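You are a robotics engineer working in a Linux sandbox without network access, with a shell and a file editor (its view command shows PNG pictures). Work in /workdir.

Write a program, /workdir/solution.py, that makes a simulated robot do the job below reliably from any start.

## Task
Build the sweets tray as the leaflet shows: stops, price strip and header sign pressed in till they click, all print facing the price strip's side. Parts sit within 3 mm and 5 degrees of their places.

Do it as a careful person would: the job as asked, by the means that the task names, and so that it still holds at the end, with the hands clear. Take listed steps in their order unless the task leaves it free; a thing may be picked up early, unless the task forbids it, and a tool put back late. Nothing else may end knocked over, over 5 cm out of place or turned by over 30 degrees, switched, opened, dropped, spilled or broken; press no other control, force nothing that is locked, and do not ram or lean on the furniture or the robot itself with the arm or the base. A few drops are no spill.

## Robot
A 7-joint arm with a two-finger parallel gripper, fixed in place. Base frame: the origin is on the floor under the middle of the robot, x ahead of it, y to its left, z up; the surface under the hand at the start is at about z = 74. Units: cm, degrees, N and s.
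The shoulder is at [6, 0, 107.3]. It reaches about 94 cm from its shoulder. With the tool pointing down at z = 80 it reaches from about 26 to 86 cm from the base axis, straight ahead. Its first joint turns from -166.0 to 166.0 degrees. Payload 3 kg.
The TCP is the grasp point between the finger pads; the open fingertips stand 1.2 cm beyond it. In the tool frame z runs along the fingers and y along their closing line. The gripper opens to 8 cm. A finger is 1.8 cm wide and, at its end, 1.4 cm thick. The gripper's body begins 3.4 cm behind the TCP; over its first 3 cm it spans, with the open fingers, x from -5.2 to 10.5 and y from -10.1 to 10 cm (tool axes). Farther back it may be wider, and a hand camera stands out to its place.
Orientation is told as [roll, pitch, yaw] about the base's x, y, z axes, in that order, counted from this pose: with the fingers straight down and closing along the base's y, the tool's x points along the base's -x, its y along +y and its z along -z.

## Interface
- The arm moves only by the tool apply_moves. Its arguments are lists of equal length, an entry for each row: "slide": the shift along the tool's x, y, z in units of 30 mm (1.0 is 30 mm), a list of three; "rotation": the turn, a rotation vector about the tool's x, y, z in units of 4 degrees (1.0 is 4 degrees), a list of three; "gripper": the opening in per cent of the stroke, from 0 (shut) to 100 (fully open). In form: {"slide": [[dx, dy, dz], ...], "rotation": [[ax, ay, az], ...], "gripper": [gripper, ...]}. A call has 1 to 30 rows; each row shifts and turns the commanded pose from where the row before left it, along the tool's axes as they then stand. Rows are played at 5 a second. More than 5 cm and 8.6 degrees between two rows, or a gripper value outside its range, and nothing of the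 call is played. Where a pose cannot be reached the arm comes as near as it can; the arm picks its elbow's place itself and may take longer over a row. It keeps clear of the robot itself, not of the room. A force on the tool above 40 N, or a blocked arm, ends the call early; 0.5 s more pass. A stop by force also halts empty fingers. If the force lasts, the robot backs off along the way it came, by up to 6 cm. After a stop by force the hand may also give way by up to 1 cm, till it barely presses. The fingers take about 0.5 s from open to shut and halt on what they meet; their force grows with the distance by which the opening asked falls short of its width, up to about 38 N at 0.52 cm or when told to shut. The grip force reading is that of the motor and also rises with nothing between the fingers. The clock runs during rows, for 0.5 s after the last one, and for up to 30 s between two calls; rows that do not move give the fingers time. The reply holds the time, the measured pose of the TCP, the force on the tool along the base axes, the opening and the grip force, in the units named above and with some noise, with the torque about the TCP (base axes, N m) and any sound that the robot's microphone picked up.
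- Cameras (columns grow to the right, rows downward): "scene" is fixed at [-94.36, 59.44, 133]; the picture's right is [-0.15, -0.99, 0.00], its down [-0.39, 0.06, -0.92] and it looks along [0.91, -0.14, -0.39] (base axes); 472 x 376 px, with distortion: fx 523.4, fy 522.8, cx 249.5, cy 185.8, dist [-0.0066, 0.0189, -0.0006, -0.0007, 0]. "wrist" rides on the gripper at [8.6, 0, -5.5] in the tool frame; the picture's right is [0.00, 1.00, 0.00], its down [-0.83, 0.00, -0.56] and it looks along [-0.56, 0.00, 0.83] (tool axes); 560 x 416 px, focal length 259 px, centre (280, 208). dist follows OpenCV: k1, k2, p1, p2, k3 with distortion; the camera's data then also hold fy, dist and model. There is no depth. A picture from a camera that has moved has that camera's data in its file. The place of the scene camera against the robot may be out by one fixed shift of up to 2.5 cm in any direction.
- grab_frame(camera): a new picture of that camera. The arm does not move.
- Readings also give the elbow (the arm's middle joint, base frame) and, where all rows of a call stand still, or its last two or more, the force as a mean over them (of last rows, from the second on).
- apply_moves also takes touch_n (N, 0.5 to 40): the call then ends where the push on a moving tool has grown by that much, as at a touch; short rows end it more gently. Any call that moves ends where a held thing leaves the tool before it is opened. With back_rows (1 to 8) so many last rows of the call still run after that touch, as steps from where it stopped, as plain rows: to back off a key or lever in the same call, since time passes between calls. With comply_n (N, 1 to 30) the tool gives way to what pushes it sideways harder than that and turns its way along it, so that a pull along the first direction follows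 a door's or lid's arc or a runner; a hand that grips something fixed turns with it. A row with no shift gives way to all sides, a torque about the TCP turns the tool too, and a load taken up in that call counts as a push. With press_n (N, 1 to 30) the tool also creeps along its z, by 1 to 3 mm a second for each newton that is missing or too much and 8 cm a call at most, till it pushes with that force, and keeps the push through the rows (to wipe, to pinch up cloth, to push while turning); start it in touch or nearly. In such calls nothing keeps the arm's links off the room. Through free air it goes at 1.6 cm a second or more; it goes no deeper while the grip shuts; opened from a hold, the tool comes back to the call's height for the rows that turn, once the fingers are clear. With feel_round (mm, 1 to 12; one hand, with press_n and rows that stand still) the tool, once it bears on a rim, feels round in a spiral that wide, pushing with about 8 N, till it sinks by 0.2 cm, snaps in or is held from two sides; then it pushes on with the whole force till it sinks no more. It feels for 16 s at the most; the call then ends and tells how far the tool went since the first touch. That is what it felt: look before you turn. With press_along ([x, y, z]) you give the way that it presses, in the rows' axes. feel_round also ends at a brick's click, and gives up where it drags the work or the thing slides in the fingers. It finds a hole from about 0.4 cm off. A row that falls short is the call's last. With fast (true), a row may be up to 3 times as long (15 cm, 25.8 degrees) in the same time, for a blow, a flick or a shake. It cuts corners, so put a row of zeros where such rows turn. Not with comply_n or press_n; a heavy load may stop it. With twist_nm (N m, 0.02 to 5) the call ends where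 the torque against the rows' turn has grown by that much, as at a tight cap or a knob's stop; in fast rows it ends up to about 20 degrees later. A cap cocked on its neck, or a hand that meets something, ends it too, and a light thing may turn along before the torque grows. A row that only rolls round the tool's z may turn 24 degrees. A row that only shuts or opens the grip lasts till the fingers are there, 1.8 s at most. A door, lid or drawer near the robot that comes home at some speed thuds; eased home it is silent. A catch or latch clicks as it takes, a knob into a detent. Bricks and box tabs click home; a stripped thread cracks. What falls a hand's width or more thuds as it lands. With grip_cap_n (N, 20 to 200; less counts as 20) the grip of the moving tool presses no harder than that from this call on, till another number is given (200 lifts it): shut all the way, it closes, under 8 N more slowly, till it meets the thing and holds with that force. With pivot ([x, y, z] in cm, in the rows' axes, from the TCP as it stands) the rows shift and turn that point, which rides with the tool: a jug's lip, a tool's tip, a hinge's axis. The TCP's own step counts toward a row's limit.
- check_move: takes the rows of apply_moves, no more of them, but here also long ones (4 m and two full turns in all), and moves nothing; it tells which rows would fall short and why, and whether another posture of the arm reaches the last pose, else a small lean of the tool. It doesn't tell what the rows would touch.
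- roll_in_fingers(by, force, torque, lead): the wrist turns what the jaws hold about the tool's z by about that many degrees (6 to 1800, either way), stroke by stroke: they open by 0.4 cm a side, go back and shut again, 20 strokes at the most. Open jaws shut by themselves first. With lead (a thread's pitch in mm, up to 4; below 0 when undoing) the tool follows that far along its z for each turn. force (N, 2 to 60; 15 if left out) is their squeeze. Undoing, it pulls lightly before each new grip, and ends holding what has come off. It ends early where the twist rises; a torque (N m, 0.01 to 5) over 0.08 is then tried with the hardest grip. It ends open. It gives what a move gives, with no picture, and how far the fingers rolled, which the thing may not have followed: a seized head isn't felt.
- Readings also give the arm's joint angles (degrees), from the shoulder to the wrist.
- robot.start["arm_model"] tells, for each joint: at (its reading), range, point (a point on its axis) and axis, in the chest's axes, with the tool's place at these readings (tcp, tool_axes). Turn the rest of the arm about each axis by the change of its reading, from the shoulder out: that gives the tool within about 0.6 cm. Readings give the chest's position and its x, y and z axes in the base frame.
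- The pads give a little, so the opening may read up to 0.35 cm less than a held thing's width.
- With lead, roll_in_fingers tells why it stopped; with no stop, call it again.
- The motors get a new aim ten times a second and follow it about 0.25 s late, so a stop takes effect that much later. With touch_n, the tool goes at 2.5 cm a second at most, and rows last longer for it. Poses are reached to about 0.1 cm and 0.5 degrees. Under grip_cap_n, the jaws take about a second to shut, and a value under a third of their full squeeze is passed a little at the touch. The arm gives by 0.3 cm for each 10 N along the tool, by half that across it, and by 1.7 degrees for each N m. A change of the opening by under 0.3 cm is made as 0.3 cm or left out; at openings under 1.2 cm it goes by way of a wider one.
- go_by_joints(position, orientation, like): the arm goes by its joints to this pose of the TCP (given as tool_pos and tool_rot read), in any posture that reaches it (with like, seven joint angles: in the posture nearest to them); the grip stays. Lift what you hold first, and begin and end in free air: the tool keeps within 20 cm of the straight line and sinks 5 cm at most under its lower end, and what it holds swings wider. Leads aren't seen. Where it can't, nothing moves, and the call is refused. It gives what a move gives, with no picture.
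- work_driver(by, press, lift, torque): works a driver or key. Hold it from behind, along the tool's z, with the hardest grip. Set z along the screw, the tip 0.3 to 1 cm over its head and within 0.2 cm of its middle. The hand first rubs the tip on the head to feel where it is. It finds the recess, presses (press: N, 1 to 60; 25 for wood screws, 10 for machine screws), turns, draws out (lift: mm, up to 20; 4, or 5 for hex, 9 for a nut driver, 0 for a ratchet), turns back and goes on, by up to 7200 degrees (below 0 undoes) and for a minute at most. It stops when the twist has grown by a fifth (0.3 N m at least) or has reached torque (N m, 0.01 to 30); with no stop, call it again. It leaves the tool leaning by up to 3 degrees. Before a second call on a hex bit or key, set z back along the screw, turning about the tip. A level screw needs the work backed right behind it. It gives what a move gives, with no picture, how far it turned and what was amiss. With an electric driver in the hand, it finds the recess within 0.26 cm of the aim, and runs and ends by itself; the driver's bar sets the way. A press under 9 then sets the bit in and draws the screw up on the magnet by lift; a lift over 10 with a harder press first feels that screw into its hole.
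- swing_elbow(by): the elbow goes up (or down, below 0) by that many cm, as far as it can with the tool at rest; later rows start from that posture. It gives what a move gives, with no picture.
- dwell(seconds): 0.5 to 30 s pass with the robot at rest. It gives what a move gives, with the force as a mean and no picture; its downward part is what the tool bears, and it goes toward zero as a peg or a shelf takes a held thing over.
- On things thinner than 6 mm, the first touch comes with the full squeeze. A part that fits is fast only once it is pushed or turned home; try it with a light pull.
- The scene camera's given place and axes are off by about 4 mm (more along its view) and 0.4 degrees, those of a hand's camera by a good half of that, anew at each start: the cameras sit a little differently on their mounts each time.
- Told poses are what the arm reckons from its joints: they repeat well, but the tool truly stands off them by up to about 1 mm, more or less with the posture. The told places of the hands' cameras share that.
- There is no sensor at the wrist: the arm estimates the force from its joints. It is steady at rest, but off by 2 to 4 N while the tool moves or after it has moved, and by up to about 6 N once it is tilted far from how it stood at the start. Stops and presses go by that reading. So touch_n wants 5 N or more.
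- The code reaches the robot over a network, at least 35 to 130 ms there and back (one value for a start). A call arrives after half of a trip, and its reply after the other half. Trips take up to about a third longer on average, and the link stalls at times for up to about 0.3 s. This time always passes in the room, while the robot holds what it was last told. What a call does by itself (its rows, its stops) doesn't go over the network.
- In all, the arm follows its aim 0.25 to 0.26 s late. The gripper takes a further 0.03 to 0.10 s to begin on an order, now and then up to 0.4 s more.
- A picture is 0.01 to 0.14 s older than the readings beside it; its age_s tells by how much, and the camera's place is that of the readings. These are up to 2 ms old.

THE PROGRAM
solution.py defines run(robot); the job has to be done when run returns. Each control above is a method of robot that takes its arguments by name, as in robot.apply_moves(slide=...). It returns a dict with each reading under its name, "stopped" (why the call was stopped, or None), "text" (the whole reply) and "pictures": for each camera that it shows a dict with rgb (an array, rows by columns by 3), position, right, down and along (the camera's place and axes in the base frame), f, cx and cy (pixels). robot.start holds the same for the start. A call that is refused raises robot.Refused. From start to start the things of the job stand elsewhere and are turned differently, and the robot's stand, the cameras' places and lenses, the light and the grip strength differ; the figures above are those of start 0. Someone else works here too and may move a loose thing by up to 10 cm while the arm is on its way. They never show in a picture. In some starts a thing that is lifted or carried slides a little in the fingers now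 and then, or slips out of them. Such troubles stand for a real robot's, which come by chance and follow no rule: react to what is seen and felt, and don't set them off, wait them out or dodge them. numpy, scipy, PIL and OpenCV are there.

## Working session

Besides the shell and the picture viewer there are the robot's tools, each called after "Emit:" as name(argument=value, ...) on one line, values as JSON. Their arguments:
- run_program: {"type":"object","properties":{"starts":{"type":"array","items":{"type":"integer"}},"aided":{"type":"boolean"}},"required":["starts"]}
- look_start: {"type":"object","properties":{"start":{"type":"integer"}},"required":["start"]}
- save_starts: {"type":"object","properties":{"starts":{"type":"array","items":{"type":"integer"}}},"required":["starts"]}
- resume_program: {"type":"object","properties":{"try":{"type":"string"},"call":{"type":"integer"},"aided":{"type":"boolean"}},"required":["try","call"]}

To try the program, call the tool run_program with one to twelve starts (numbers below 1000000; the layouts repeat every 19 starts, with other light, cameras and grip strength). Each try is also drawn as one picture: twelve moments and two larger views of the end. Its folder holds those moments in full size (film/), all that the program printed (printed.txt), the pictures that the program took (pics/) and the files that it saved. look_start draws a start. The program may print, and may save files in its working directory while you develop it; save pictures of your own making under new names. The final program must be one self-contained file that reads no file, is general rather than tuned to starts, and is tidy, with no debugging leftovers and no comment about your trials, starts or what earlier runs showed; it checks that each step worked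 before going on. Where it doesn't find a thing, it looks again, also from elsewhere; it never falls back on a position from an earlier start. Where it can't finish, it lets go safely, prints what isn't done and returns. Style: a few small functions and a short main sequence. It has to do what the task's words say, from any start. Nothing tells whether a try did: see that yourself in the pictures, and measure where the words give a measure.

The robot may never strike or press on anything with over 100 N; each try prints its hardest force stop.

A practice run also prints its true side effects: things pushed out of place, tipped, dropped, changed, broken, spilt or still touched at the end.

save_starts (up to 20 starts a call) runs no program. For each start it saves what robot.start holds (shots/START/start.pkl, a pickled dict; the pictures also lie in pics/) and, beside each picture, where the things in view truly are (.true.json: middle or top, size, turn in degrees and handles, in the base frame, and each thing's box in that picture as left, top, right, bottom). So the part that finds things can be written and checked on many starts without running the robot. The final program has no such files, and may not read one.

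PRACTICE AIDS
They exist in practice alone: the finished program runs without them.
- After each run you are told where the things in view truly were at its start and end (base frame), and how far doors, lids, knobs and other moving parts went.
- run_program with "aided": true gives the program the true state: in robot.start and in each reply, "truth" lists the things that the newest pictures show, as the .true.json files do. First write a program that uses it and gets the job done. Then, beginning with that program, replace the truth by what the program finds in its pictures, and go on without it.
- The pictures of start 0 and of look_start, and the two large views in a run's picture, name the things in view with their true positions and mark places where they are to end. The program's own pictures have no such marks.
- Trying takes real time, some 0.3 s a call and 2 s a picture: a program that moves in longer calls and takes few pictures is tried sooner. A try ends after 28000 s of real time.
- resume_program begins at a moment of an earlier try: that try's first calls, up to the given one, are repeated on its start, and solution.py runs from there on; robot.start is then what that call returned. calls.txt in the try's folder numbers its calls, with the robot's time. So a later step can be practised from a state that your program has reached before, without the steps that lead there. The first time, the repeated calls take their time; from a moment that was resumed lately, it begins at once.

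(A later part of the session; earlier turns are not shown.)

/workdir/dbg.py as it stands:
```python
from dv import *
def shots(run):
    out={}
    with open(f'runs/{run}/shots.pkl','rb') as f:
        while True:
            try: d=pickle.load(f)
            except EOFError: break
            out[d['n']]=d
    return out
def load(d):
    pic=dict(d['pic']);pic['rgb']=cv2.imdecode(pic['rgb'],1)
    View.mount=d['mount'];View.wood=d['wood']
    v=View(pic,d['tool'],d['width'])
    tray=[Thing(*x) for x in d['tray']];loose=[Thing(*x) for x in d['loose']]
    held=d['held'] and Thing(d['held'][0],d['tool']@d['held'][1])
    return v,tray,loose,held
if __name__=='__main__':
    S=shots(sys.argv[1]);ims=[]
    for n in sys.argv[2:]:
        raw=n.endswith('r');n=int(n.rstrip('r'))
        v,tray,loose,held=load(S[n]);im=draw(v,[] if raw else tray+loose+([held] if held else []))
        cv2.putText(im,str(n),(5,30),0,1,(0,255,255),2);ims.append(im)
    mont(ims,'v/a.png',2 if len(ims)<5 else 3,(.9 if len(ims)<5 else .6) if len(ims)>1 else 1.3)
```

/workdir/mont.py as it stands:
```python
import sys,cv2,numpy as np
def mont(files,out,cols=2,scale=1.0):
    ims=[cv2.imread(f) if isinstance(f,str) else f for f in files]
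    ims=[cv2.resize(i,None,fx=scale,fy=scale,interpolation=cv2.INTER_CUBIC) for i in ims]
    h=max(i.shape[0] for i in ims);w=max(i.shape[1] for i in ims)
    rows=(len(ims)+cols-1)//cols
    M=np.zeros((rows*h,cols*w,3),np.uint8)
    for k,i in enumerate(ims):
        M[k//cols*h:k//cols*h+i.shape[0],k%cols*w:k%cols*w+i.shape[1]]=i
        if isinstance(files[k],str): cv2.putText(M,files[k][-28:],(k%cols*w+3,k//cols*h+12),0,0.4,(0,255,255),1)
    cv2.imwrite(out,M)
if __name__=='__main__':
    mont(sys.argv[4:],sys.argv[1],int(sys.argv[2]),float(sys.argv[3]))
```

View /workdir/runs/011_start12/film.png

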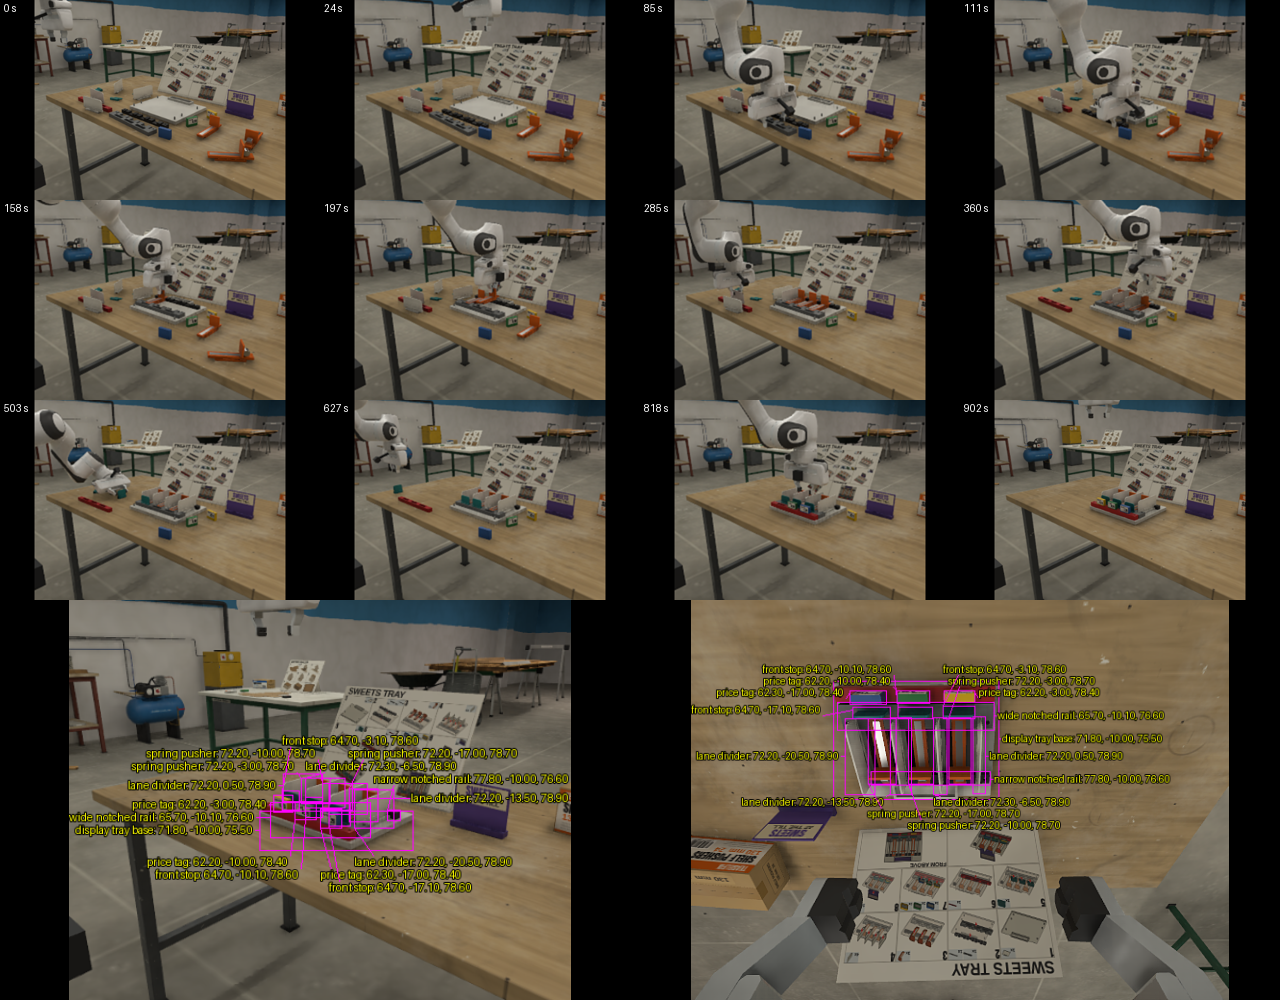

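```bash
cd /workdir; f(){ awk -v a=$2 -v b=$3 '{t=substr($0,2,5)+0; if(t>=a&&t<=b)print}' runs/$1/printed.txt | grep -v '^ *$' | sed "s/'stopped in row \([0-9]*\): the force[^]]*/STOP\1/" | cut -c1-170; }; declare -f f > f.sh; f 011_start2 228 300; echo; f 011_start2 1000 1130;  echo; f 011_start8 108 146; echo;  f 011_start8 280 327
```

```text
[  239 p42]   see divider show 0.71 paint 0.93 edges 0.83 moved 0.10 0.1 [ 0.05  0.06 -0.01]
[  239 p42]   see divider show 0.40 paint 0.79 edges 0.82 moved 0.42 0.7 [ 0.04  0.   -0.  ]
[  239 p42]   see divider show 0.27 paint 0.82 edges 0.76 moved 0.57 0.8 [ 0.   -0.01 -0.  ]
[  243 p43]   see divider show 0.55 paint 0.83 edges 0.93 moved 0.09 0.0 [-0.03  0.02 -0.01]
[  245 p43]   gripped 0.25 0.3 28.7 [0.2, -0.7, 0.7] [ 0.09  0.12  0.02 -0.22  0.    0.01]
[  246 p43] travel [50. 58. 87.  0. -0. -5.] top 13.3
[  257 p44]   in hand [ 0.1   0.03 -0.1  -0.08 -0.44  0.07] [0.74 0.84]  w 0.25
[  257 p44]   see base show 0.26 paint 0.89 edges 0.87 moved 0.05 0.1 [-0.15  0.04  0.23]
[  260 p45]   in hand [ 0.15  0.05 -0.19 -0.04 -1.39  0.04] [0.69 0.9 ] SLID w 0.25
[  260 p45]   see base show 0.11 paint 0.88 edges 0.86 moved 0.05 0.1 [-0.15  0.09  0.22]
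[  265 p45]   inserted [0, 0] left 0.24 True [0.2, -1.0, 0.3] [STOP17]
[  267 p46]   in hand [ 0.06  0.02 -0.04 -0.01 -0.7  -0.09] [0.87 0.88]  w 0.25
[  267 p46]   see base show 0.10 paint 0.88 edges 0.86 moved 0.03 0.0 [-0.17  0.08  0.21]
[  271 p46]   inserted [0, 0] left 0.25 True [-0.1, 0.8, 1.0] [STOP14]
[  273 p47]   in hand [ 0.07  0.   -0.04 -0.03 -0.9  -0.19] [0.86 0.92]  w 0.25
[  273 p47]   see base show 0.11 paint 0.89 edges 0.87 moved 0.03 0.0 [-0.15  0.05  0.2 ]
[  276 p47]   inserted [0.1, 0.1] left 0.26 True [0.4, -0.4, 2.8] [STOP14]
[  278 p48]   in hand [ 0.08 -0.   -0.05 -0.04 -0.97 -0.17] [0.7  0.85]  w 0.25
[  278 p48]   see base show 0.11 paint 0.88 edges 0.86 moved 0.02 0.0 [-0.13  0.04  0.2 ]
[  282 p48]   inserted [-0.1, -0.1] left 0.26 True [0.4, 0.1, 2.0] [STOP13]
[  284 p48] TROUBLE the divider does not go into its seat []
[  284 p48] travel [ 70.  74.  80.   1.   0. 180.] top 11.5
[  297 p49]   in hand [ 0.18 -0.05  0.04 -0.21 -5.05 -0.27] [0.59 0.57]  w 0.25
[  300 p49]   set down False [0.8, -1.0, 4.8] 0.27

[ 1001 p137]   gripped 4.53 4.6 29.1 [0.0, 0.1, 0.2] [ 0.07  0.01  0.03 -0.1  -0.21  0.07]
[ 1002 p137] travel [ 38.  48.  87.  -0.  -0. 186.] top 12.7
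[ 1009 p138]   in hand [ 0.07 -0.02 -0.01  0.2  -0.   -0.04] [0.82 0.92]  w 4.53
[ 1009 p138]   see base show 0.00 paint 0.86 edges 0.86 moved 0.04 0.1 [-0.09 -0.05  0.24]
[ 1013 p139]   in hand [-0.01 -0.02  0.04  0.11 -0.05  0.01] [0.77 0.88]  w 4.53
[ 1013 p139]   see base show 0.00 paint 0.83 edges 0.87 moved 0.01 0.1 [-0.1  -0.05  0.24]
[ 1017 p139]   inserted [0, 0] left 0.2 True [-1.0, -0.5, 2.9] [STOP14]
[ 1019 p140]   in hand [ 0.03 -0.01  0.04  0.1  -0.1  -0.01] [0.84 0.96]  w 4.53
[ 1019 p140]   see base show 0.00 paint 0.83 edges 0.86 moved 0.03 0.1 [-0.07 -0.05  0.24]
[ 1022 p140]   inserted [0, 0] left 0.92 True [-0.3, -1.4, -0.1] [STOP10]
[ 1023 p141]   in hand [ 0.02 -0.    0.03  0.07 -0.15 -0.03] [0.91 0.99]  w 4.53
[ 1023 p141]   see base show 0.00 paint 0.81 edges 0.87 moved 0.01 0.0 [-0.06 -0.05  0.23]
[ 1026 p141]   inserted [0.1, 0.1] left 1.03 True [0.0, -0.5, 2.1] [STOP10]
[ 1028 p142]   in hand [-0.04 -0.01  0.05  0.11 -0.35  0.01] [0.66 0.77]  w 4.53
[ 1028 p142]   see base show 0.00 paint 0.80 edges 0.87 moved 0.04 0.0 [-0.1  -0.04  0.23]
[ 1031 p142]   inserted [-0.1, -0.1] left 1.2 True [0.5, -1.0, 2.1] [STOP9]
[ 1032 p142] TROUBLE the green tag does not go into its seat []
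[ 1032 p142] travel [  2.  60.  80.  -0.   0. 121.] top 8.7
[ 1039 p143]   in hand [-0.    0.   -0.01 -0.01 -0.07 -0.02] [0.97 0.97]  w 4.53
[ 1042 p143]   set down False [0.1, -0.7, 0.2] -0.01
[ 1046 p144]   see green tag show 0.55 paint 0.96 edges 0.99 moved 0.08 0.1 [-0.09  0.04 -0.  ]
[ 1046 p144] MOVE green tag [  65.7    2.5   75.8 -146.3   -0.     0.     1. ] cost 4.3 grip [0.  0.  3.2] 4.6 ('green tag', 0.0, -9.6, 0.6)
[ 1046 p144] travel [  2.  60.  84.   0.  -0. 121.] top 13.0
[ 1050 p145]   see green tag show 0.55 paint 0.96 edges 0.99 moved 0.02 0.1 [-0.1   0.05 -0.  ]
[ 1055 p146]   see green tag show 0.55 paint 0.96 edges 0.93 moved 0.01 0.1 [-0.09  0.06 -0.  ]
[ 1056 p146]   gripped 4.53 4.6 28.8 [0.3, 0.1, 0.2] [ 0.02  0.    0.04 -0.3  -0.31 -0.24]
[ 1058 p146] travel [ 38.  48.  87.  -0.   0. 187.] top 12.7
[ 1065 p147]   in hand [ 0.02 -0.02  0.    0.18  0.02 -0.02] [0.84 0.95]  w 4.53
[ 1065 p147]   see base show 0.00 paint 0.86 edges 0.86 moved 0.00 0.0 [-0.1  -0.04  0.23]
[ 1068 p148]   in hand [-0.02 -0.01 -0.01  0.09 -0.02 -0.02] [0.91 0.95]  w 4.53
[ 1068 p148]   see base show 0.00 paint 0.84 edges 0.86 moved 0.02 0.1 [-0.09 -0.05  0.23]
[ 1072 p148]   inserted [0, 0] left 0.21 True [0.1, 0.2, 1.0] [STOP14]
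[ 1074 p149]   in hand [-0.02 -0.01  0.02  0.1  -0.02 -0.02] [0.94 0.97]  w 4.53
[ 1074 p149]   see base show 0.00 paint 0.82 edges 0.88 moved 0.01 0.0 [-0.08 -0.06  0.23]
[ 1077 p149]   inserted [0, 0] left 0.93 True [0.3, -0.8, 1.0] [STOP11]
[ 1079 p150]   in hand [-0.03 -0.01 -0.01  0.11 -0.1  -0.  ] [0.86 0.92]  w 4.53
[ 1079 p150]   see base show 0.00 paint 0.84 edges 0.88 moved 0.02 0.0 [-0.09 -0.07  0.25]
[ 1082 p150]   inserted [0.1, 0.1] left 0.98 True [-2.3, -2.2, 2.7] [STOP11]
[ 1084 p151]   in hand [-0.03 -0.01 -0.01  0.09 -0.07  0.  ] [0.79 0.88]  w 4.53
[ 1084 p151]   see base show 0.00 paint 0.82 edges 0.87 moved 0.02 0.0 [-0.09 -0.05  0.25]
[ 1087 p151]   inserted [-0.1, -0.1] left 0.93 True [1.8, -0.7, 1.1] [STOP11]
[ 1088 p151] TROUBLE the green tag does not go into its seat []
[ 1088 p151] travel [  2.  60.  80.  -0.   0. 121.] top 8.7
[ 1095 p152]   in hand [-0.04  0.02  0.01 -0.14  0.14 -0.04] [0.65 0.84]  w 4.53
[ 1098 p152]   set down False [-0.8, -0.6, 1.4] 0.07
[ 1102 p153]   see green tag show 0.55 paint 0.96 edges 0.97 moved 0.06 0.1 [-0.02 -0.   -0.  ]
[ 1102 p153] MOVE green tag [  65.7    2.5   75.8 -146.4   -0.     0.     1. ] cost 4.3 grip [0.  0.  3.2] 4.6 ('green tag', 0.0, -9.6, 0.6)
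[ 1102 p153] travel [  2.  60.  84.   0.  -0. 121.] top 13.0
[ 1106 p154]   see green tag show 0.55 paint 0.98 edges 0.98 moved 0.01 0.2 [-0.02 -0.01 -0.  ]
[ 1110 p155]   see green tag show 0.55 paint 0.96 edges 0.94 moved 0.06 0.2 [-0.05  0.04 -0.  ]
[ 1112 p155]   gripped 4.53 4.6 28.9 [0.1, 0.0, 1.1] [ 0.03  0.01 -0.   -0.    0.1   0.35]
[ 1114 p155] travel [ 38.  48.  87.  -0.   0. 187.] top 12.8
[ 1120 p156]   in hand [-1.13 -0.01  0.71  0.17 26.87  0.04] [0.23 0.59] SLID w 4.53
[ 1120 p156]   see base show 0.00 paint 0.85 edges 0.86 moved 0.03 0.0 [-0.07 -0.03  0.24]
[ 1130 p157]   in hand [-0.04  0.   -0.06 -0.07  2.96  0.04] [0.88 0.95]  w 4.53
[ 1130 p157]   see base show 0.00 paint 0.58 edges 0.86 moved 0.04 0.1 [-0.08 -0.06  0.27]

[  113 p22]   see narrow rail show 0.69 paint 0.92 edges 0.88 moved 0.12 0.1 [ 0.11  0.03 -0.02]
[  117 p23]   see narrow rail show 0.38 paint 0.93 edges 0.92 moved 0.03 0.0 [ 0.14  0.   -0.02]
[  119 p23]   gripped 1.94 2.0 31.7 [0.1, 0.2, -1.0] [ 0.01  0.01  0.06  0.3  -0.01  0.26]
[  120 p23] travel [ 53.  64.  81.   0.  -0. -98.] top 7.2
[  125 p24]   in hand [-0.14  0.06  0.08 -0.19 -0.59 -0.19] [0.56 0.92] SLID w 1.91
[  125 p24]   see base show 0.27 paint 0.94 edges 0.92 moved 0.11 0.2 [ 0.12 -0.01  0.22]
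[  127 p25]   in hand [ 0.08 -0.01  0.01  0.03  0.05 -0.01] [0.72 0.92]  w 1.91
[  127 p25]   see base show 0.21 paint 0.95 edges 0.87 moved 0.03 0.1 [ 0.09 -0.02  0.21]
[  130 p25]   inserted [0, 0] left 0.95 True [0.7, -3.8, 0.1] [STOP11]
[  131 p26]   in hand [ 0.07  0.01 -0.   -0.02 -0.08  0.05] [0.82 0.95]  w 1.91
[  131 p26]   see base show 0.19 paint 0.92 edges 0.89 moved 0.02 0.0 [ 0.1  -0.    0.21]
[  134 p26]   inserted [0, 0] left 0.78 True [3.2, -1.8, -3.3] [STOP11]
[  136 p27]   in hand [ 0.09  0.01 -0.02 -0.04 -0.05  0.04] [0.81 0.9 ]  w 1.91
[  136 p27]   see base show 0.25 paint 0.96 edges 0.88 moved 0.03 0.0 [ 0.1  -0.03  0.21]
[  139 p27]   inserted [0.1, 0.1] left 0.89 True [-0.1, -0.6, -0.9] [STOP12]
[  141 p28]   in hand [ 0.07 -0.01 -0.01  0.02 -0.07 -0.03] [0.85 0.92]  w 1.91
[  141 p28]   see base show 0.21 paint 0.96 edges 0.87 moved 0.02 0.0 [ 0.1  -0.05  0.22]
[  144 p28]   inserted [-0.1, -0.1] left 1.21 True [0.6, -0.8, 0.1] [STOP9]
[  145 p28] TROUBLE the narrow rail does not go into its seat []
[  145 p28] travel [  57.   43.   79.   -0.    1. -104.] top 7.5

[  286 p51]   see divider show 0.71 paint 0.95 edges 0.77 moved 0.04 0.1 [ 0.01  0.03 -0.01]
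[  291 p52]   see divider show 0.48 paint 0.81 edges 0.86 moved 0.03 0.1 [ 0.01 -0.   -0.01]
[  292 p52]   gripped 0.25 0.3 31.1 [-0.5, 0.2, 1.2] [ 0.01 -0.03  0.05 -0.11  0.   -0.12]
[  294 p52] travel [ 55.  59.  87.  -0.  -0. -10.] top 13.2
[  300 p53]   in hand [ 0.02 -0.01 -0.17  0.15 -1.62  0.07] [0.49 0.73] SLID w 0.25
[  300 p53]   see base show 0.24 paint 0.90 edges 0.84 moved 0.01 0.0 [0.09 0.05 0.22]
[  304 p54]   in hand [ 0.03 -0.02 -0.06  0.08 -0.33 -0.08] [0.76 0.82]  w 0.25
[  304 p54]   see base show 0.10 paint 0.88 edges 0.83 moved 0.03 0.1 [0.11 0.05 0.23]
[  307 p54]   inserted [0, 0] left 0.29 False [-1.3, -2.9, 2.7] []
[  309 p55]   in hand [ 0.38 -0.01 -0.33  0.09 -7.01  0.03] [0.79 0.74]  w 0.25
[  309 p55]   see base show 0.10 paint 0.88 edges 0.82 moved 0.02 0.0 [0.1  0.07 0.23]
[  313 p55]   inserted [0, 0] left 0.29 True [-1.0, 0.9, -0.3] [STOP12]
[  315 p56]   in hand [ 0.04 -0.02 -0.05  0.08 -0.69 -0.06] [0.77 0.81]  w 0.25
[  315 p56]   see base show 0.10 paint 0.86 edges 0.84 moved 0.03 0.0 [0.11 0.05 0.25]
[  318 p56]   inserted [0.1, 0.1] left 0.26 True [-0.7, -1.0, 0.8] [STOP13]
[  320 p57]   in hand [ 0.09 -0.01 -0.1   0.11 -1.6   0.01] [0.82 0.8 ]  w 0.25
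[  320 p57]   see base show 0.10 paint 0.88 edges 0.83 moved 0.01 0.2 [0.12 0.05 0.25]
[  324 p57]   inserted [-0.1, -0.1] left 0.25 True [-0.9, -1.1, 0.4] [STOP14]
[  326 p57] TROUBLE the divider does not go into its seat []
[  326 p57] travel [82. 63. 80. -1. -1. 55.] top 11.5
```

```bash
cd /workdir; . ./f.sh; f 011_start2 1128 1220; f 011_start16 60 110; python dbg.py 011_start2 155 156 157 140; cp v/a.png v/b.png; python dbg.py 011_start16 17 18 20r 22r
```

```text
[ 1130 p157]   in hand [-0.04  0.   -0.06 -0.07  2.96  0.04] [0.88 0.95]  w 4.53
[ 1130 p157]   see base show 0.00 paint 0.58 edges 0.86 moved 0.04 0.1 [-0.08 -0.06  0.27]
[ 1133 p157]   inserted [0, 0] left 1.17 True [-1.6, -1.8, 1.8] [STOP9]
[ 1134 p158]   in hand [-0.    0.   -0.01 -0.04 -0.08  0.02] [0.76 0.77]  w 4.53
[ 1134 p158]   see base show 0.00 paint 0.58 edges 0.83 moved 0.06 0.4 [-0.07 -0.    0.28]
[ 1137 p158]   inserted [0, 0] left 1.14 True [0.6, -1.0, 1.7] [STOP10]
[ 1139 p159]   in hand [-0.02  0.   -0.03 -0.07  2.91  0.05] [0.8  0.97]  w 4.53
[ 1139 p159]   see base show 0.00 paint 0.61 edges 0.84 moved 0.05 0.1 [-0.1   0.04  0.26]
[ 1141 p159]   inserted [0.1, 0.1] left 1.39 True [-0.3, -0.7, 1.1] [STOP8]
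[ 1143 p160]   in hand [-0.12 -0.    0.01 -0.07  2.9   0.05] [0.85 0.82]  w 4.53
[ 1143 p160]   see base show 0.00 paint 0.59 edges 0.83 moved 0.02 0.0 [-0.08  0.03  0.27]
[ 1146 p160]   inserted [-0.1, -0.1] left 1.22 True [-0.6, -2.0, 2.3] [STOP9]
[ 1147 p160] TROUBLE the green tag does not go into its seat []
[ 1147 p160] travel [  1.  60.  80. -14.  23. 122.] top 10.8
[ 1152 p160] LOST green tag
[ 1156 p160] travel [  7.  51. 102.  -0.   0. -80.] top 28.0
[ 1164 p161] travel [  7.  51. 102.  -0.   0.   0.] top 28.0
[ 1167 p162] travel [  7.  51. 102.  -0.   0.  80.] top 28.0
[ 1171 p163] travel [  7.  51. 102.  -0.   0. 170.] top 28.0
[ 1174 p164]   see yellow tag show 0.39 paint 0.53 edges 0.18 moved 0.63 2.5 [-0.61  1.86  1.2 ]
[ 1174 p164] LOST yellow tag
[ 1174 p164] find yellow tag [59.2  0.6 74.6  2.7 -0.   1.  -0. ]
[ 1174 p164] find green tag [ 61.4   4.5  74.6 157.2   0.    1.    0. ]
[ 1174 p164] MOVE blue tag [  47.8    8.6   75.8 -178.4    0.     0.     1. ] cost 5.6 grip [0.  0.  3.2] 4.6 ('blue tag', 7.0, -9.6, 0.6)
[ 1174 p164] travel [  12.   43.   84.   -0.   -0. -100.] top 13.0
[ 1188 p165]   see blue tag show 0.88 paint 0.86 edges 0.89 moved 0.08 0.2 [-0.07 -0.   -0.02]
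[ 1192 p166]   see blue tag show 0.88 paint 0.88 edges 0.76 moved 0.01 0.2 [-0.06 -0.01 -0.02]
[ 1194 p166]   gripped 4.53 4.6 29.0 [0.6, -0.9, 0.0] [-0.06 -0.02  0.05 -0.02 -0.27  0.03]
[ 1196 p166] travel [30. 50. 87.  0.  0. 15.] top 12.8
[ 1202 p167]   in hand [ 0.09  0.04 -0.02 -0.08 -1.02 -0.04] [0.63 0.67]  w 4.53
[ 1202 p167]   see base show 0.20 paint 0.86 edges 0.80 moved 0.06 0.3 [-0.07 -0.02  0.24]
[ 1205 p168]   in hand [ 0.09  0.05 -0.02 -0.13 -1.04 -0.04] [0.56 0.68]  w 4.53
[ 1205 p168]   see base show 0.17 paint 0.87 edges 0.77 moved 0.03 0.1 [-0.09  0.    0.23]
[ 1209 p168]   inserted [0, 0] left 0.17 True [1.7, -0.7, 1.2] [STOP15]
[ 1213 p169]   seated [-0.04  0.05  0.32  3.41 -0.02  0.12] [0.95 0.73] [0.88 0.95] clicked False
[ 1213 p169] TROUBLE no way to bring a yellow tag to its seat []
[ 1219 p169] real time 1842 cpu 85
[   61 p14] travel [34. 54. 96. -0.  0. 80.] top 22.0
[   65 p15] travel [ 34.  54.  96.  -0.   0. 170.] top 22.0
[   69 p16] mount [-0.09  0.1   0.49] [-0.06  0.25 -0.11]
[   69 p16] MOVE wide rail [ 39.   17.6  74.8 -48.9   0.    0.    1. ] cost 6.8 grip [-2.2  0.   2. ] 4.1 ('wide rail', 0, -6.15, 0)
[   69 p16] travel [ 31.  37.  83.  -3.  16. 100.] top 13.0
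[   77 p17]   see wide rail show 0.66 paint 0.94 edges 0.95 moved 0.05 0.0 [-0.03  0.07 -0.01]
[   82 p18]   see wide rail show 0.69 paint 0.79 edges 0.94 moved 0.01 0.0 [-0.05  0.07 -0.01]
[   83 p18]   gripped 4.08 4.1 29.1 [0.7, 1.7, -0.3] [ 0.07 -0.05  0.02  0.03  0.11 -0.23]
[   85 p18] travel [ 36.  52.  81.  -3.  16. 100.] top 7.2
[   87 p18] TROUBLE the arm was stopped on its way ['stopped in row 8: the held thing left the tool; the commande']
[   87 p18] LOST wide rail
[   90 p18] travel [ 32.  44. 102.  -0.   0. -80.] top 28.0
[   98 p19] travel [ 32.  44. 102.  -0.   0.   0.] top 28.0
[  101 p20] travel [ 32.  44. 102.  -0.   0.  80.] top 28.0
[  104 p21] travel [ 32.  44. 102.  -0.   0. 170.] top 28.0
[  108 p22] find wide rail [ 41.   21.5  74.8 -45.6  -0.    0.    1. ]
[  108 p22] TROUBLE no way to bring a wide rail to its seat []
```

View /workdir/v/b.png

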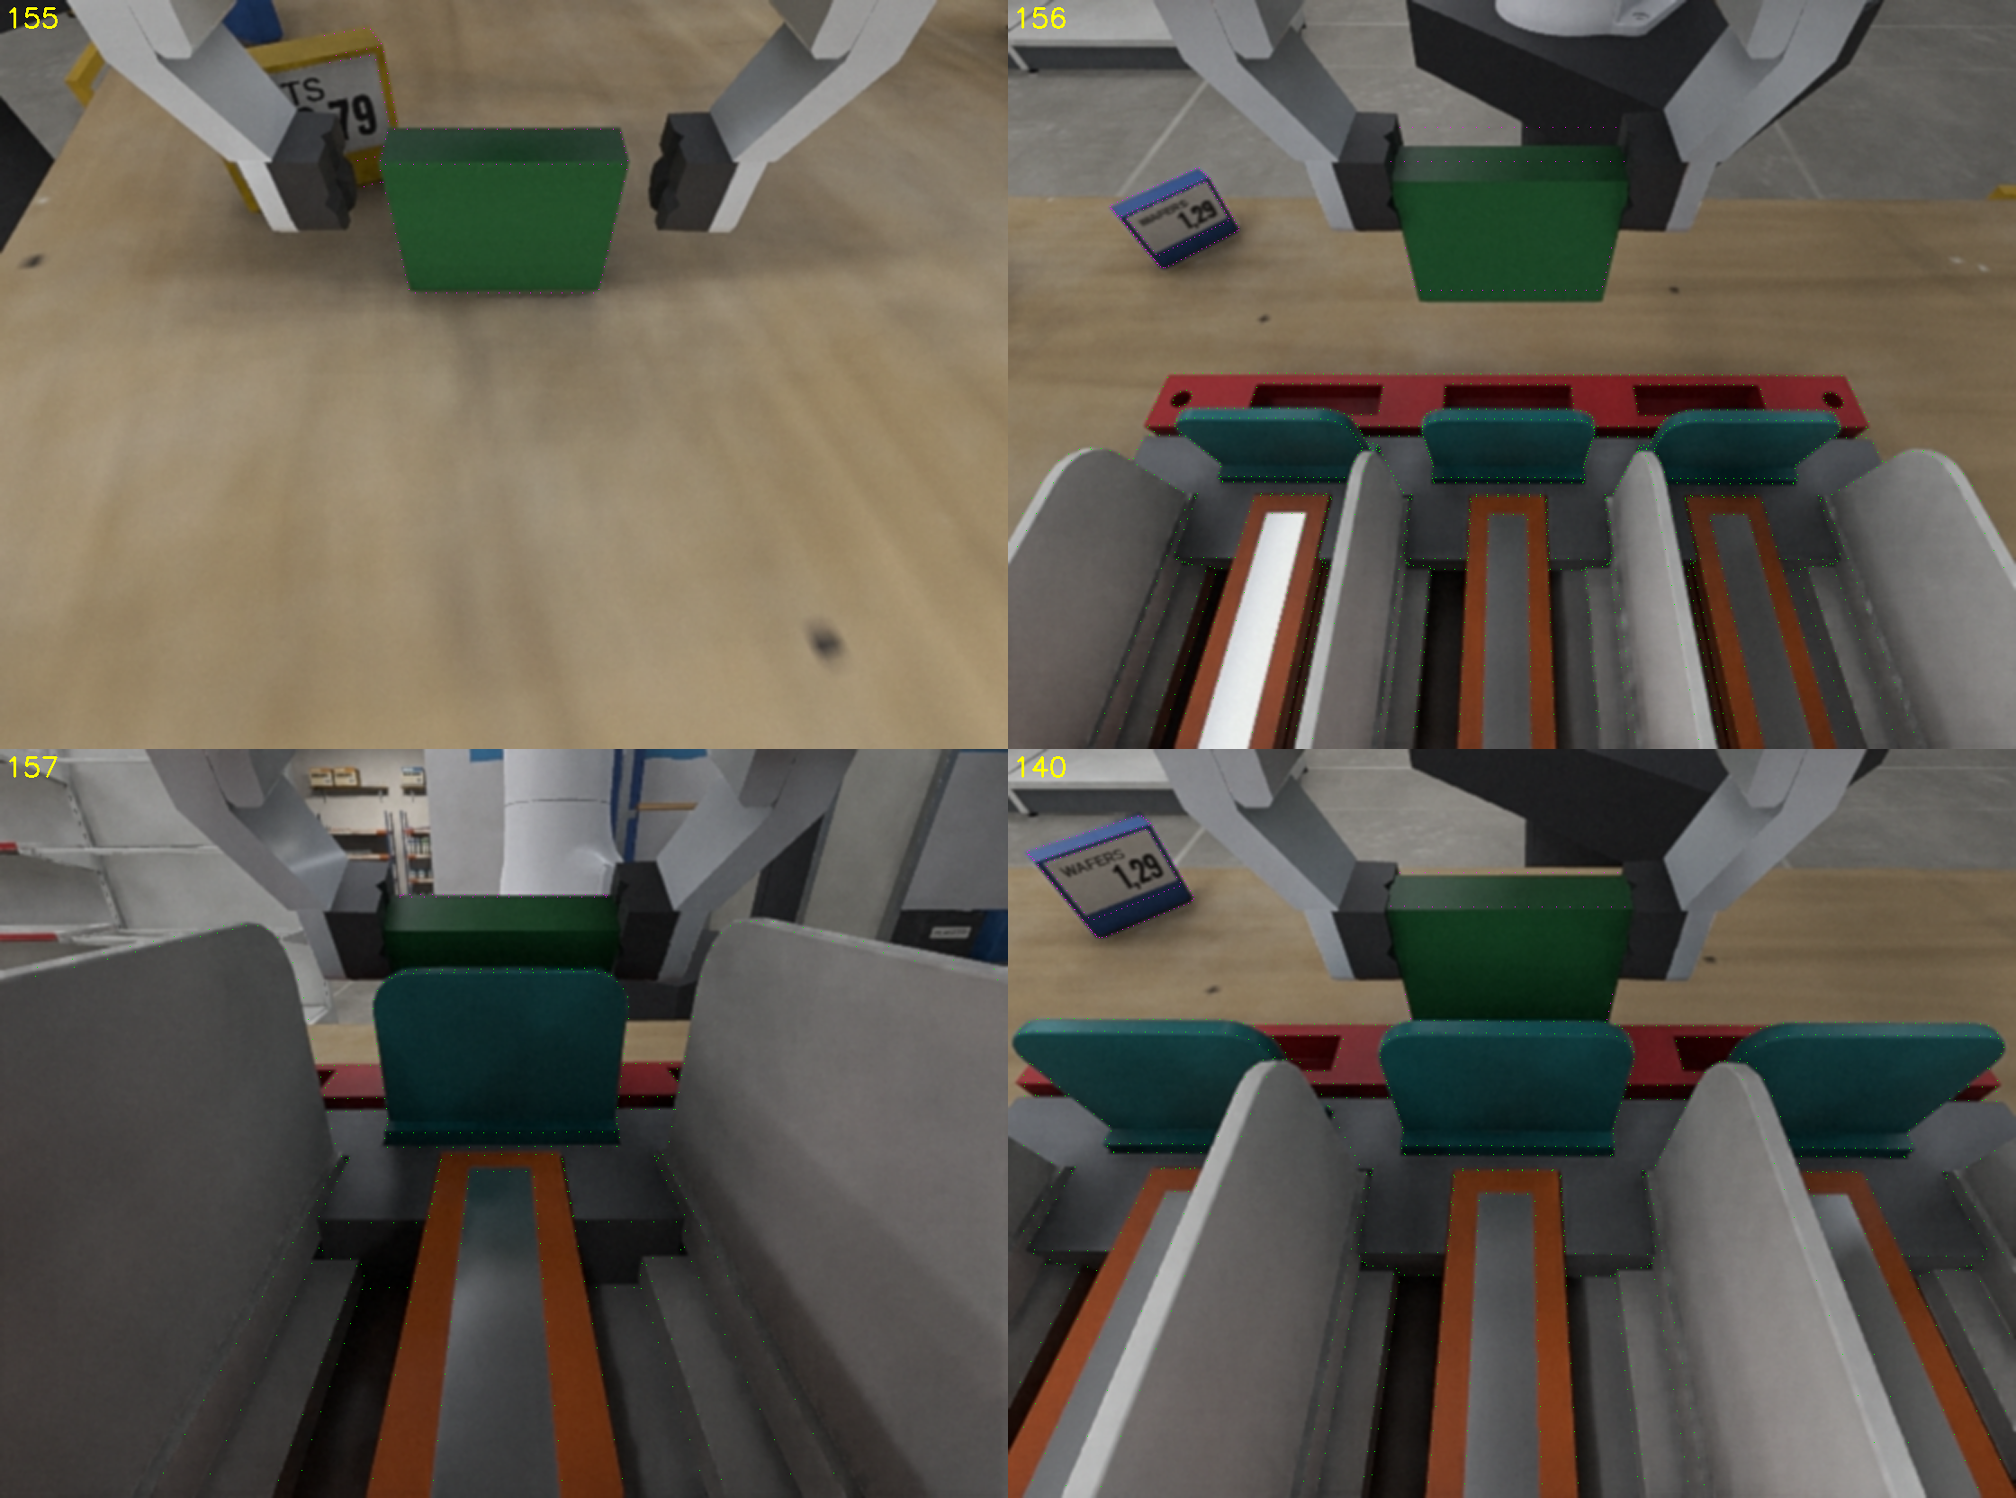

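View /workdir/v/a.png

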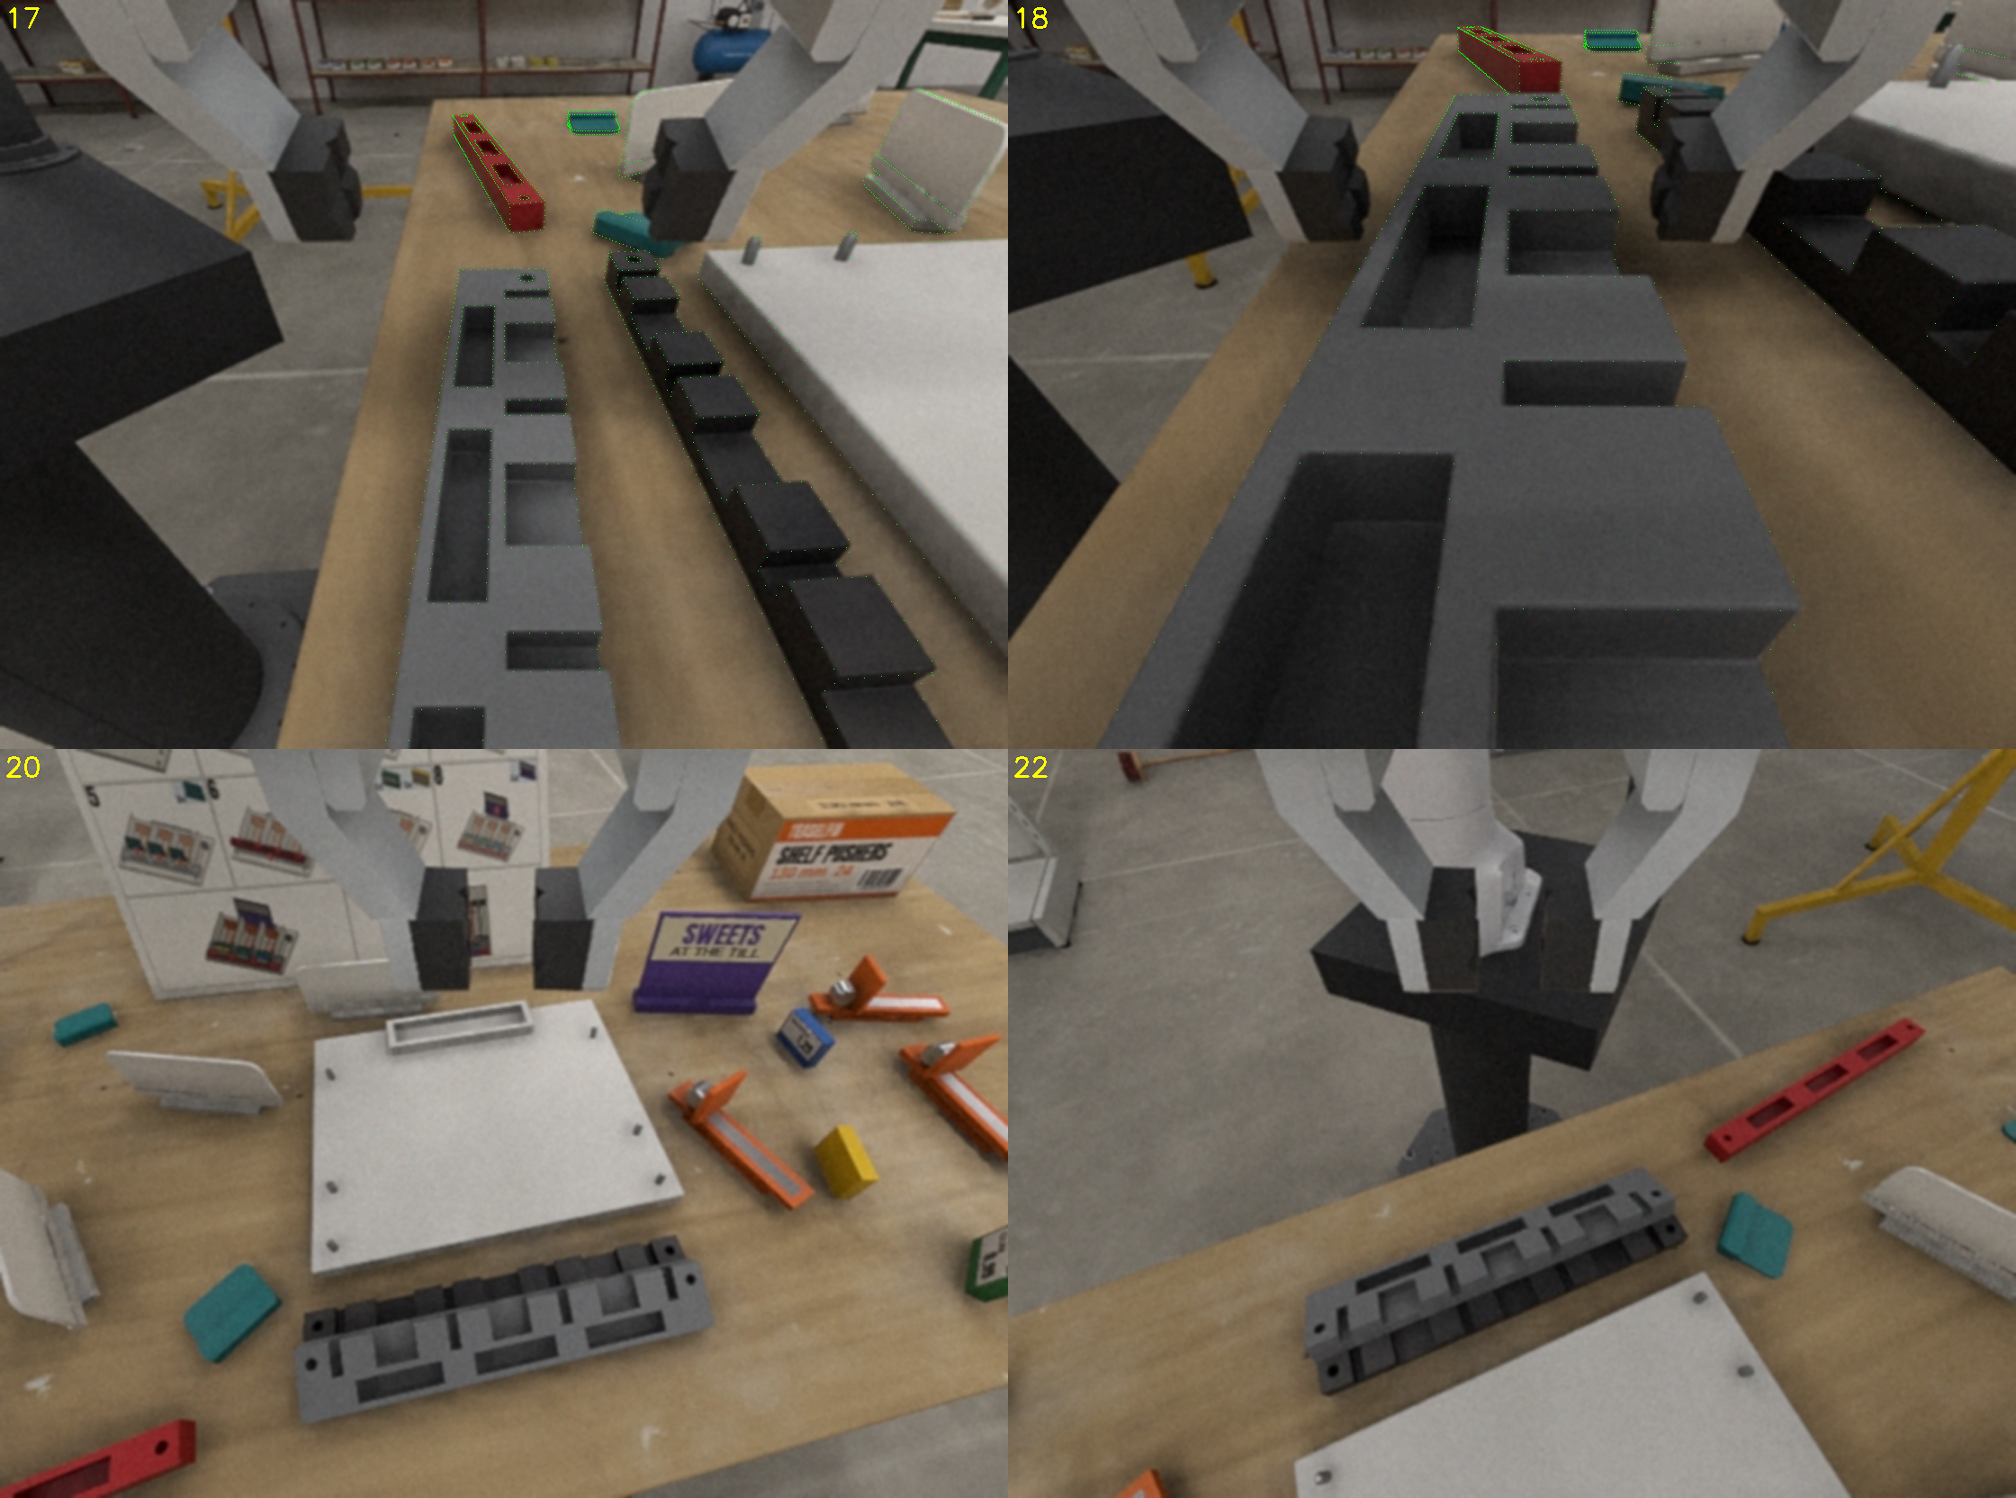

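```bash
cd /workdir; . ./f.sh; f 011_start9 366 382; f 011_start9 456 520; echo; f 011_start12 160 172; f 011_start12 545 590; grep -h 'find header\|find leaflet\|find carton' runs/011*/printed.txt; python dbg.py 011_start9 63 73 74 79; cp v/a.png v/b.png; python dbg.py 011_start12 32 33 86 87;  python -c "
from mont import mont
mont(['v/b.png','v/a.png'],'v/a.png',2,.5)"
```

```text
[  377 p62]   see strip show 0.66 paint 0.94 edges 0.78 moved 0.31 0.2 
[  377 p62]   see stop show 0.71 paint 0.93 edges 0.95 moved 0.15 0.6 [-0.1  -0.03 -0.03]
[  381 p63]   see stop show 0.72 paint 0.56 edges 0.62 moved 0.32 1.0 [-0.37 -0.17  0.  ]
[  381 p63] TROUBLE the stop has shifted []
[  456 p72]   seated [ 0.06  0.06  0.16  0.88 -0.32 -0.06] [0.86 0.85] [0.84 0.9 ] clicked False
[  456 p72] MOVE stop [ 18.6  33.8  74.5 154.4   0.    1.   -0.1] cost 13.9 grip [0.   1.33 3.2 ] 5.0 None
[  456 p72] travel [ 69.  37.  83. -34.   3. 175.] top 13.0
[  470 p73]   see stop show 0.69 paint 0.96 edges 0.96 moved 0.24 1.1 [-0.02 -0.13 -0.03]
[  475 p74]   see stop show 0.00 paint 0.00 edges 0.00 moved 0.00 0.0 [-0.02 -0.13 -0.03]
[  475 p74] LOST stop
[  475 p74] TROUBLE the stop is not where it was []
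[  478 p74] travel [ 70.  38. 102.  -0.   0. -80.] top 28.0
[  490 p75] travel [ 70.  38. 102.  -0.   0.   0.] top 28.0
[  493 p76] travel [ 70.  38. 102.  -0.   0.  80.] top 28.0
[  496 p77] travel [ 70.  38. 102.  -0.   0. 170.] top 28.0
[  501 p78] find stop [ 18.6  33.8  74.5 -26.4   0.   -1.   -0.1]
[  501 p78] MOVE stop [ 18.6  33.8  74.5 -26.4   0.   -1.   -0.1] cost 13.9 grip [ 0.   -1.33  3.2 ] 5.0 None
[  501 p78] travel [ 69.  37.  83. -34.   3. 174.] top 13.0
[  510 p79]   see stop show 0.69 paint 0.96 edges 0.96 moved 0.13 0.0 [-0.02 -0.1  -0.03]
[  514 p80]   see stop show 0.00 paint 0.00 edges 0.00 moved 0.00 0.0 [-0.02 -0.1  -0.03]
[  514 p80] LOST stop
[  514 p80] TROUBLE the stop is not where it was []
[  517 p80] travel [ 70.  38. 102.  -0.   0. -80.] top 28.0

[  161 p31]   seated [-0.   -0.01  0.03 -0.1   0.03  0.2 ] [0.87 0.88] [0.88 0.89] clicked False
[  161 p31] MOVE pusher [ 63.8 -36.7  76.9 -90.1   0.    0.    1. ] cost 3.6 grip [0.   3.   5.15] 0.54 ('pusher', 0.0, 0.4, 0)
[  161 p31] travel [-31.  71.  86.   0.  -0. -59.] top 13.0
[  167 p32]   see pusher show 0.72 paint 0.91 edges 0.86 moved 0.06 0.1 [-0.15 -0.17 -0.01]
[  171 p33]   see pusher show 0.71 paint 0.93 edges 0.91 moved 0.07 0.0 [-0.15 -0.09 -0.  ]
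[  171 p33] TROUBLE the pusher has shifted []
[  545 p85]   seated [-0.52  0.01  0.76  0.09  1.01 -0.12] [0.92 0.55] [0.74 0.84] clicked False
[  545 p85] MOVE stop [67.  38.1 74.5 46.1  0.   1.  -0.1] cost 13.5 grip [0.   1.33 3.2 ] 5.0 None
[  545 p85] travel [ 31.  72.  83.  -9.  33. 105.] top 13.0
[  558 p86]   see stop show 0.71 paint 0.92 edges 0.97 moved 0.04 1.4 [-0.07  0.02 -0.03]
[  563 p87]   see stop show 0.71 paint 0.00 edges 0.48 moved 1.54 10.8 [-0.42 -6.95 -0.02]
[  563 p87] LOST stop
[  563 p87] TROUBLE the stop is not where it was []
[  566 p87] travel [ 32.  68. 102.  -0.   0. -80.] top 28.0
[  574 p88] travel [ 32.  68. 102.  -0.   0.   0.] top 28.0
[  578 p89] travel [ 32.  68. 102.  -0.   0.  80.] top 28.0
[  581 p90] travel [ 32.  68. 102.  -0.   0. 170.] top 28.0
[  586 p91] find stop [  66.3   45.9   74.5 -150.1   -0.    -1.    -0.1]
[  586 p91] MOVE stop [  66.3   45.9   74.5 -150.1   -0.    -1.    -0.1] cost 13.5 grip [ 0.   -1.33  3.2 ] 5.0 None
[  586 p91] travel [37. 76. 83.  4. 34. 83.] top 13.0
[   37 p12] find leaflet [100.4  -5.7  88.3 -87.1   0.   -0.    1. ]
[   37 p12] find header [ 87.1 -37.2  79.2 -89.9  -0.   -0.    1. ]
[   37 p12] find carton [104.  -60.7  78.9 -97.8  -0.    0.    1. ]
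[   35 p12] find leaflet [ 68.6  59.2  88.3 -48.4   0.   -0.    1. ]
[   35 p12] find header [ 77.7  22.6  79.2 -59.1   0.    0.    1. ]
[   35 p12] find carton [112.4  19.8  78.9 -52.7  -0.   -0.    1. ]
[   40 p12] find leaflet [ 67.7  51.1  88.3 -45.6  -0.   -0.    1. ]
[   40 p12] find header [ 80.   22.1  79.2 -59.6  -0.    0.    1. ]
[   40 p12] find carton [109.5  23.5  78.9 -53.1   0.    0.    1. ]
[   36 p12] find leaflet [ 70.3  63.2  88.3 -49.2   0.   -0.    1. ]
[   36 p12] find header [ 83.1  33.9  79.2 -59.2  -0.    0.    1. ]
[   36 p12] find carton [111.8  34.   78.9 -52.5  -0.   -0.    1. ]
[   38 p12] find leaflet [ 62.6  62.5  88.3 -60.8   0.   -0.    1. ]
[   38 p12] find header [ 76.8  32.4  79.2 -73.5  -0.    0.    1. ]
[   38 p12] find carton [106.2  27.2  78.9 -52.7  -0.    0.    1. ]
[   37 p12] find leaflet [ 72.9  56.7  88.3 -48.8  -0.   -0.    1. ]
[   37 p12] find header [ 72.9  26.3  79.2 -46.4   0.    0.    1. ]
[   37 p12] find carton [109.4  23.8  78.9 -52.8   0.    0.    1. ]
```

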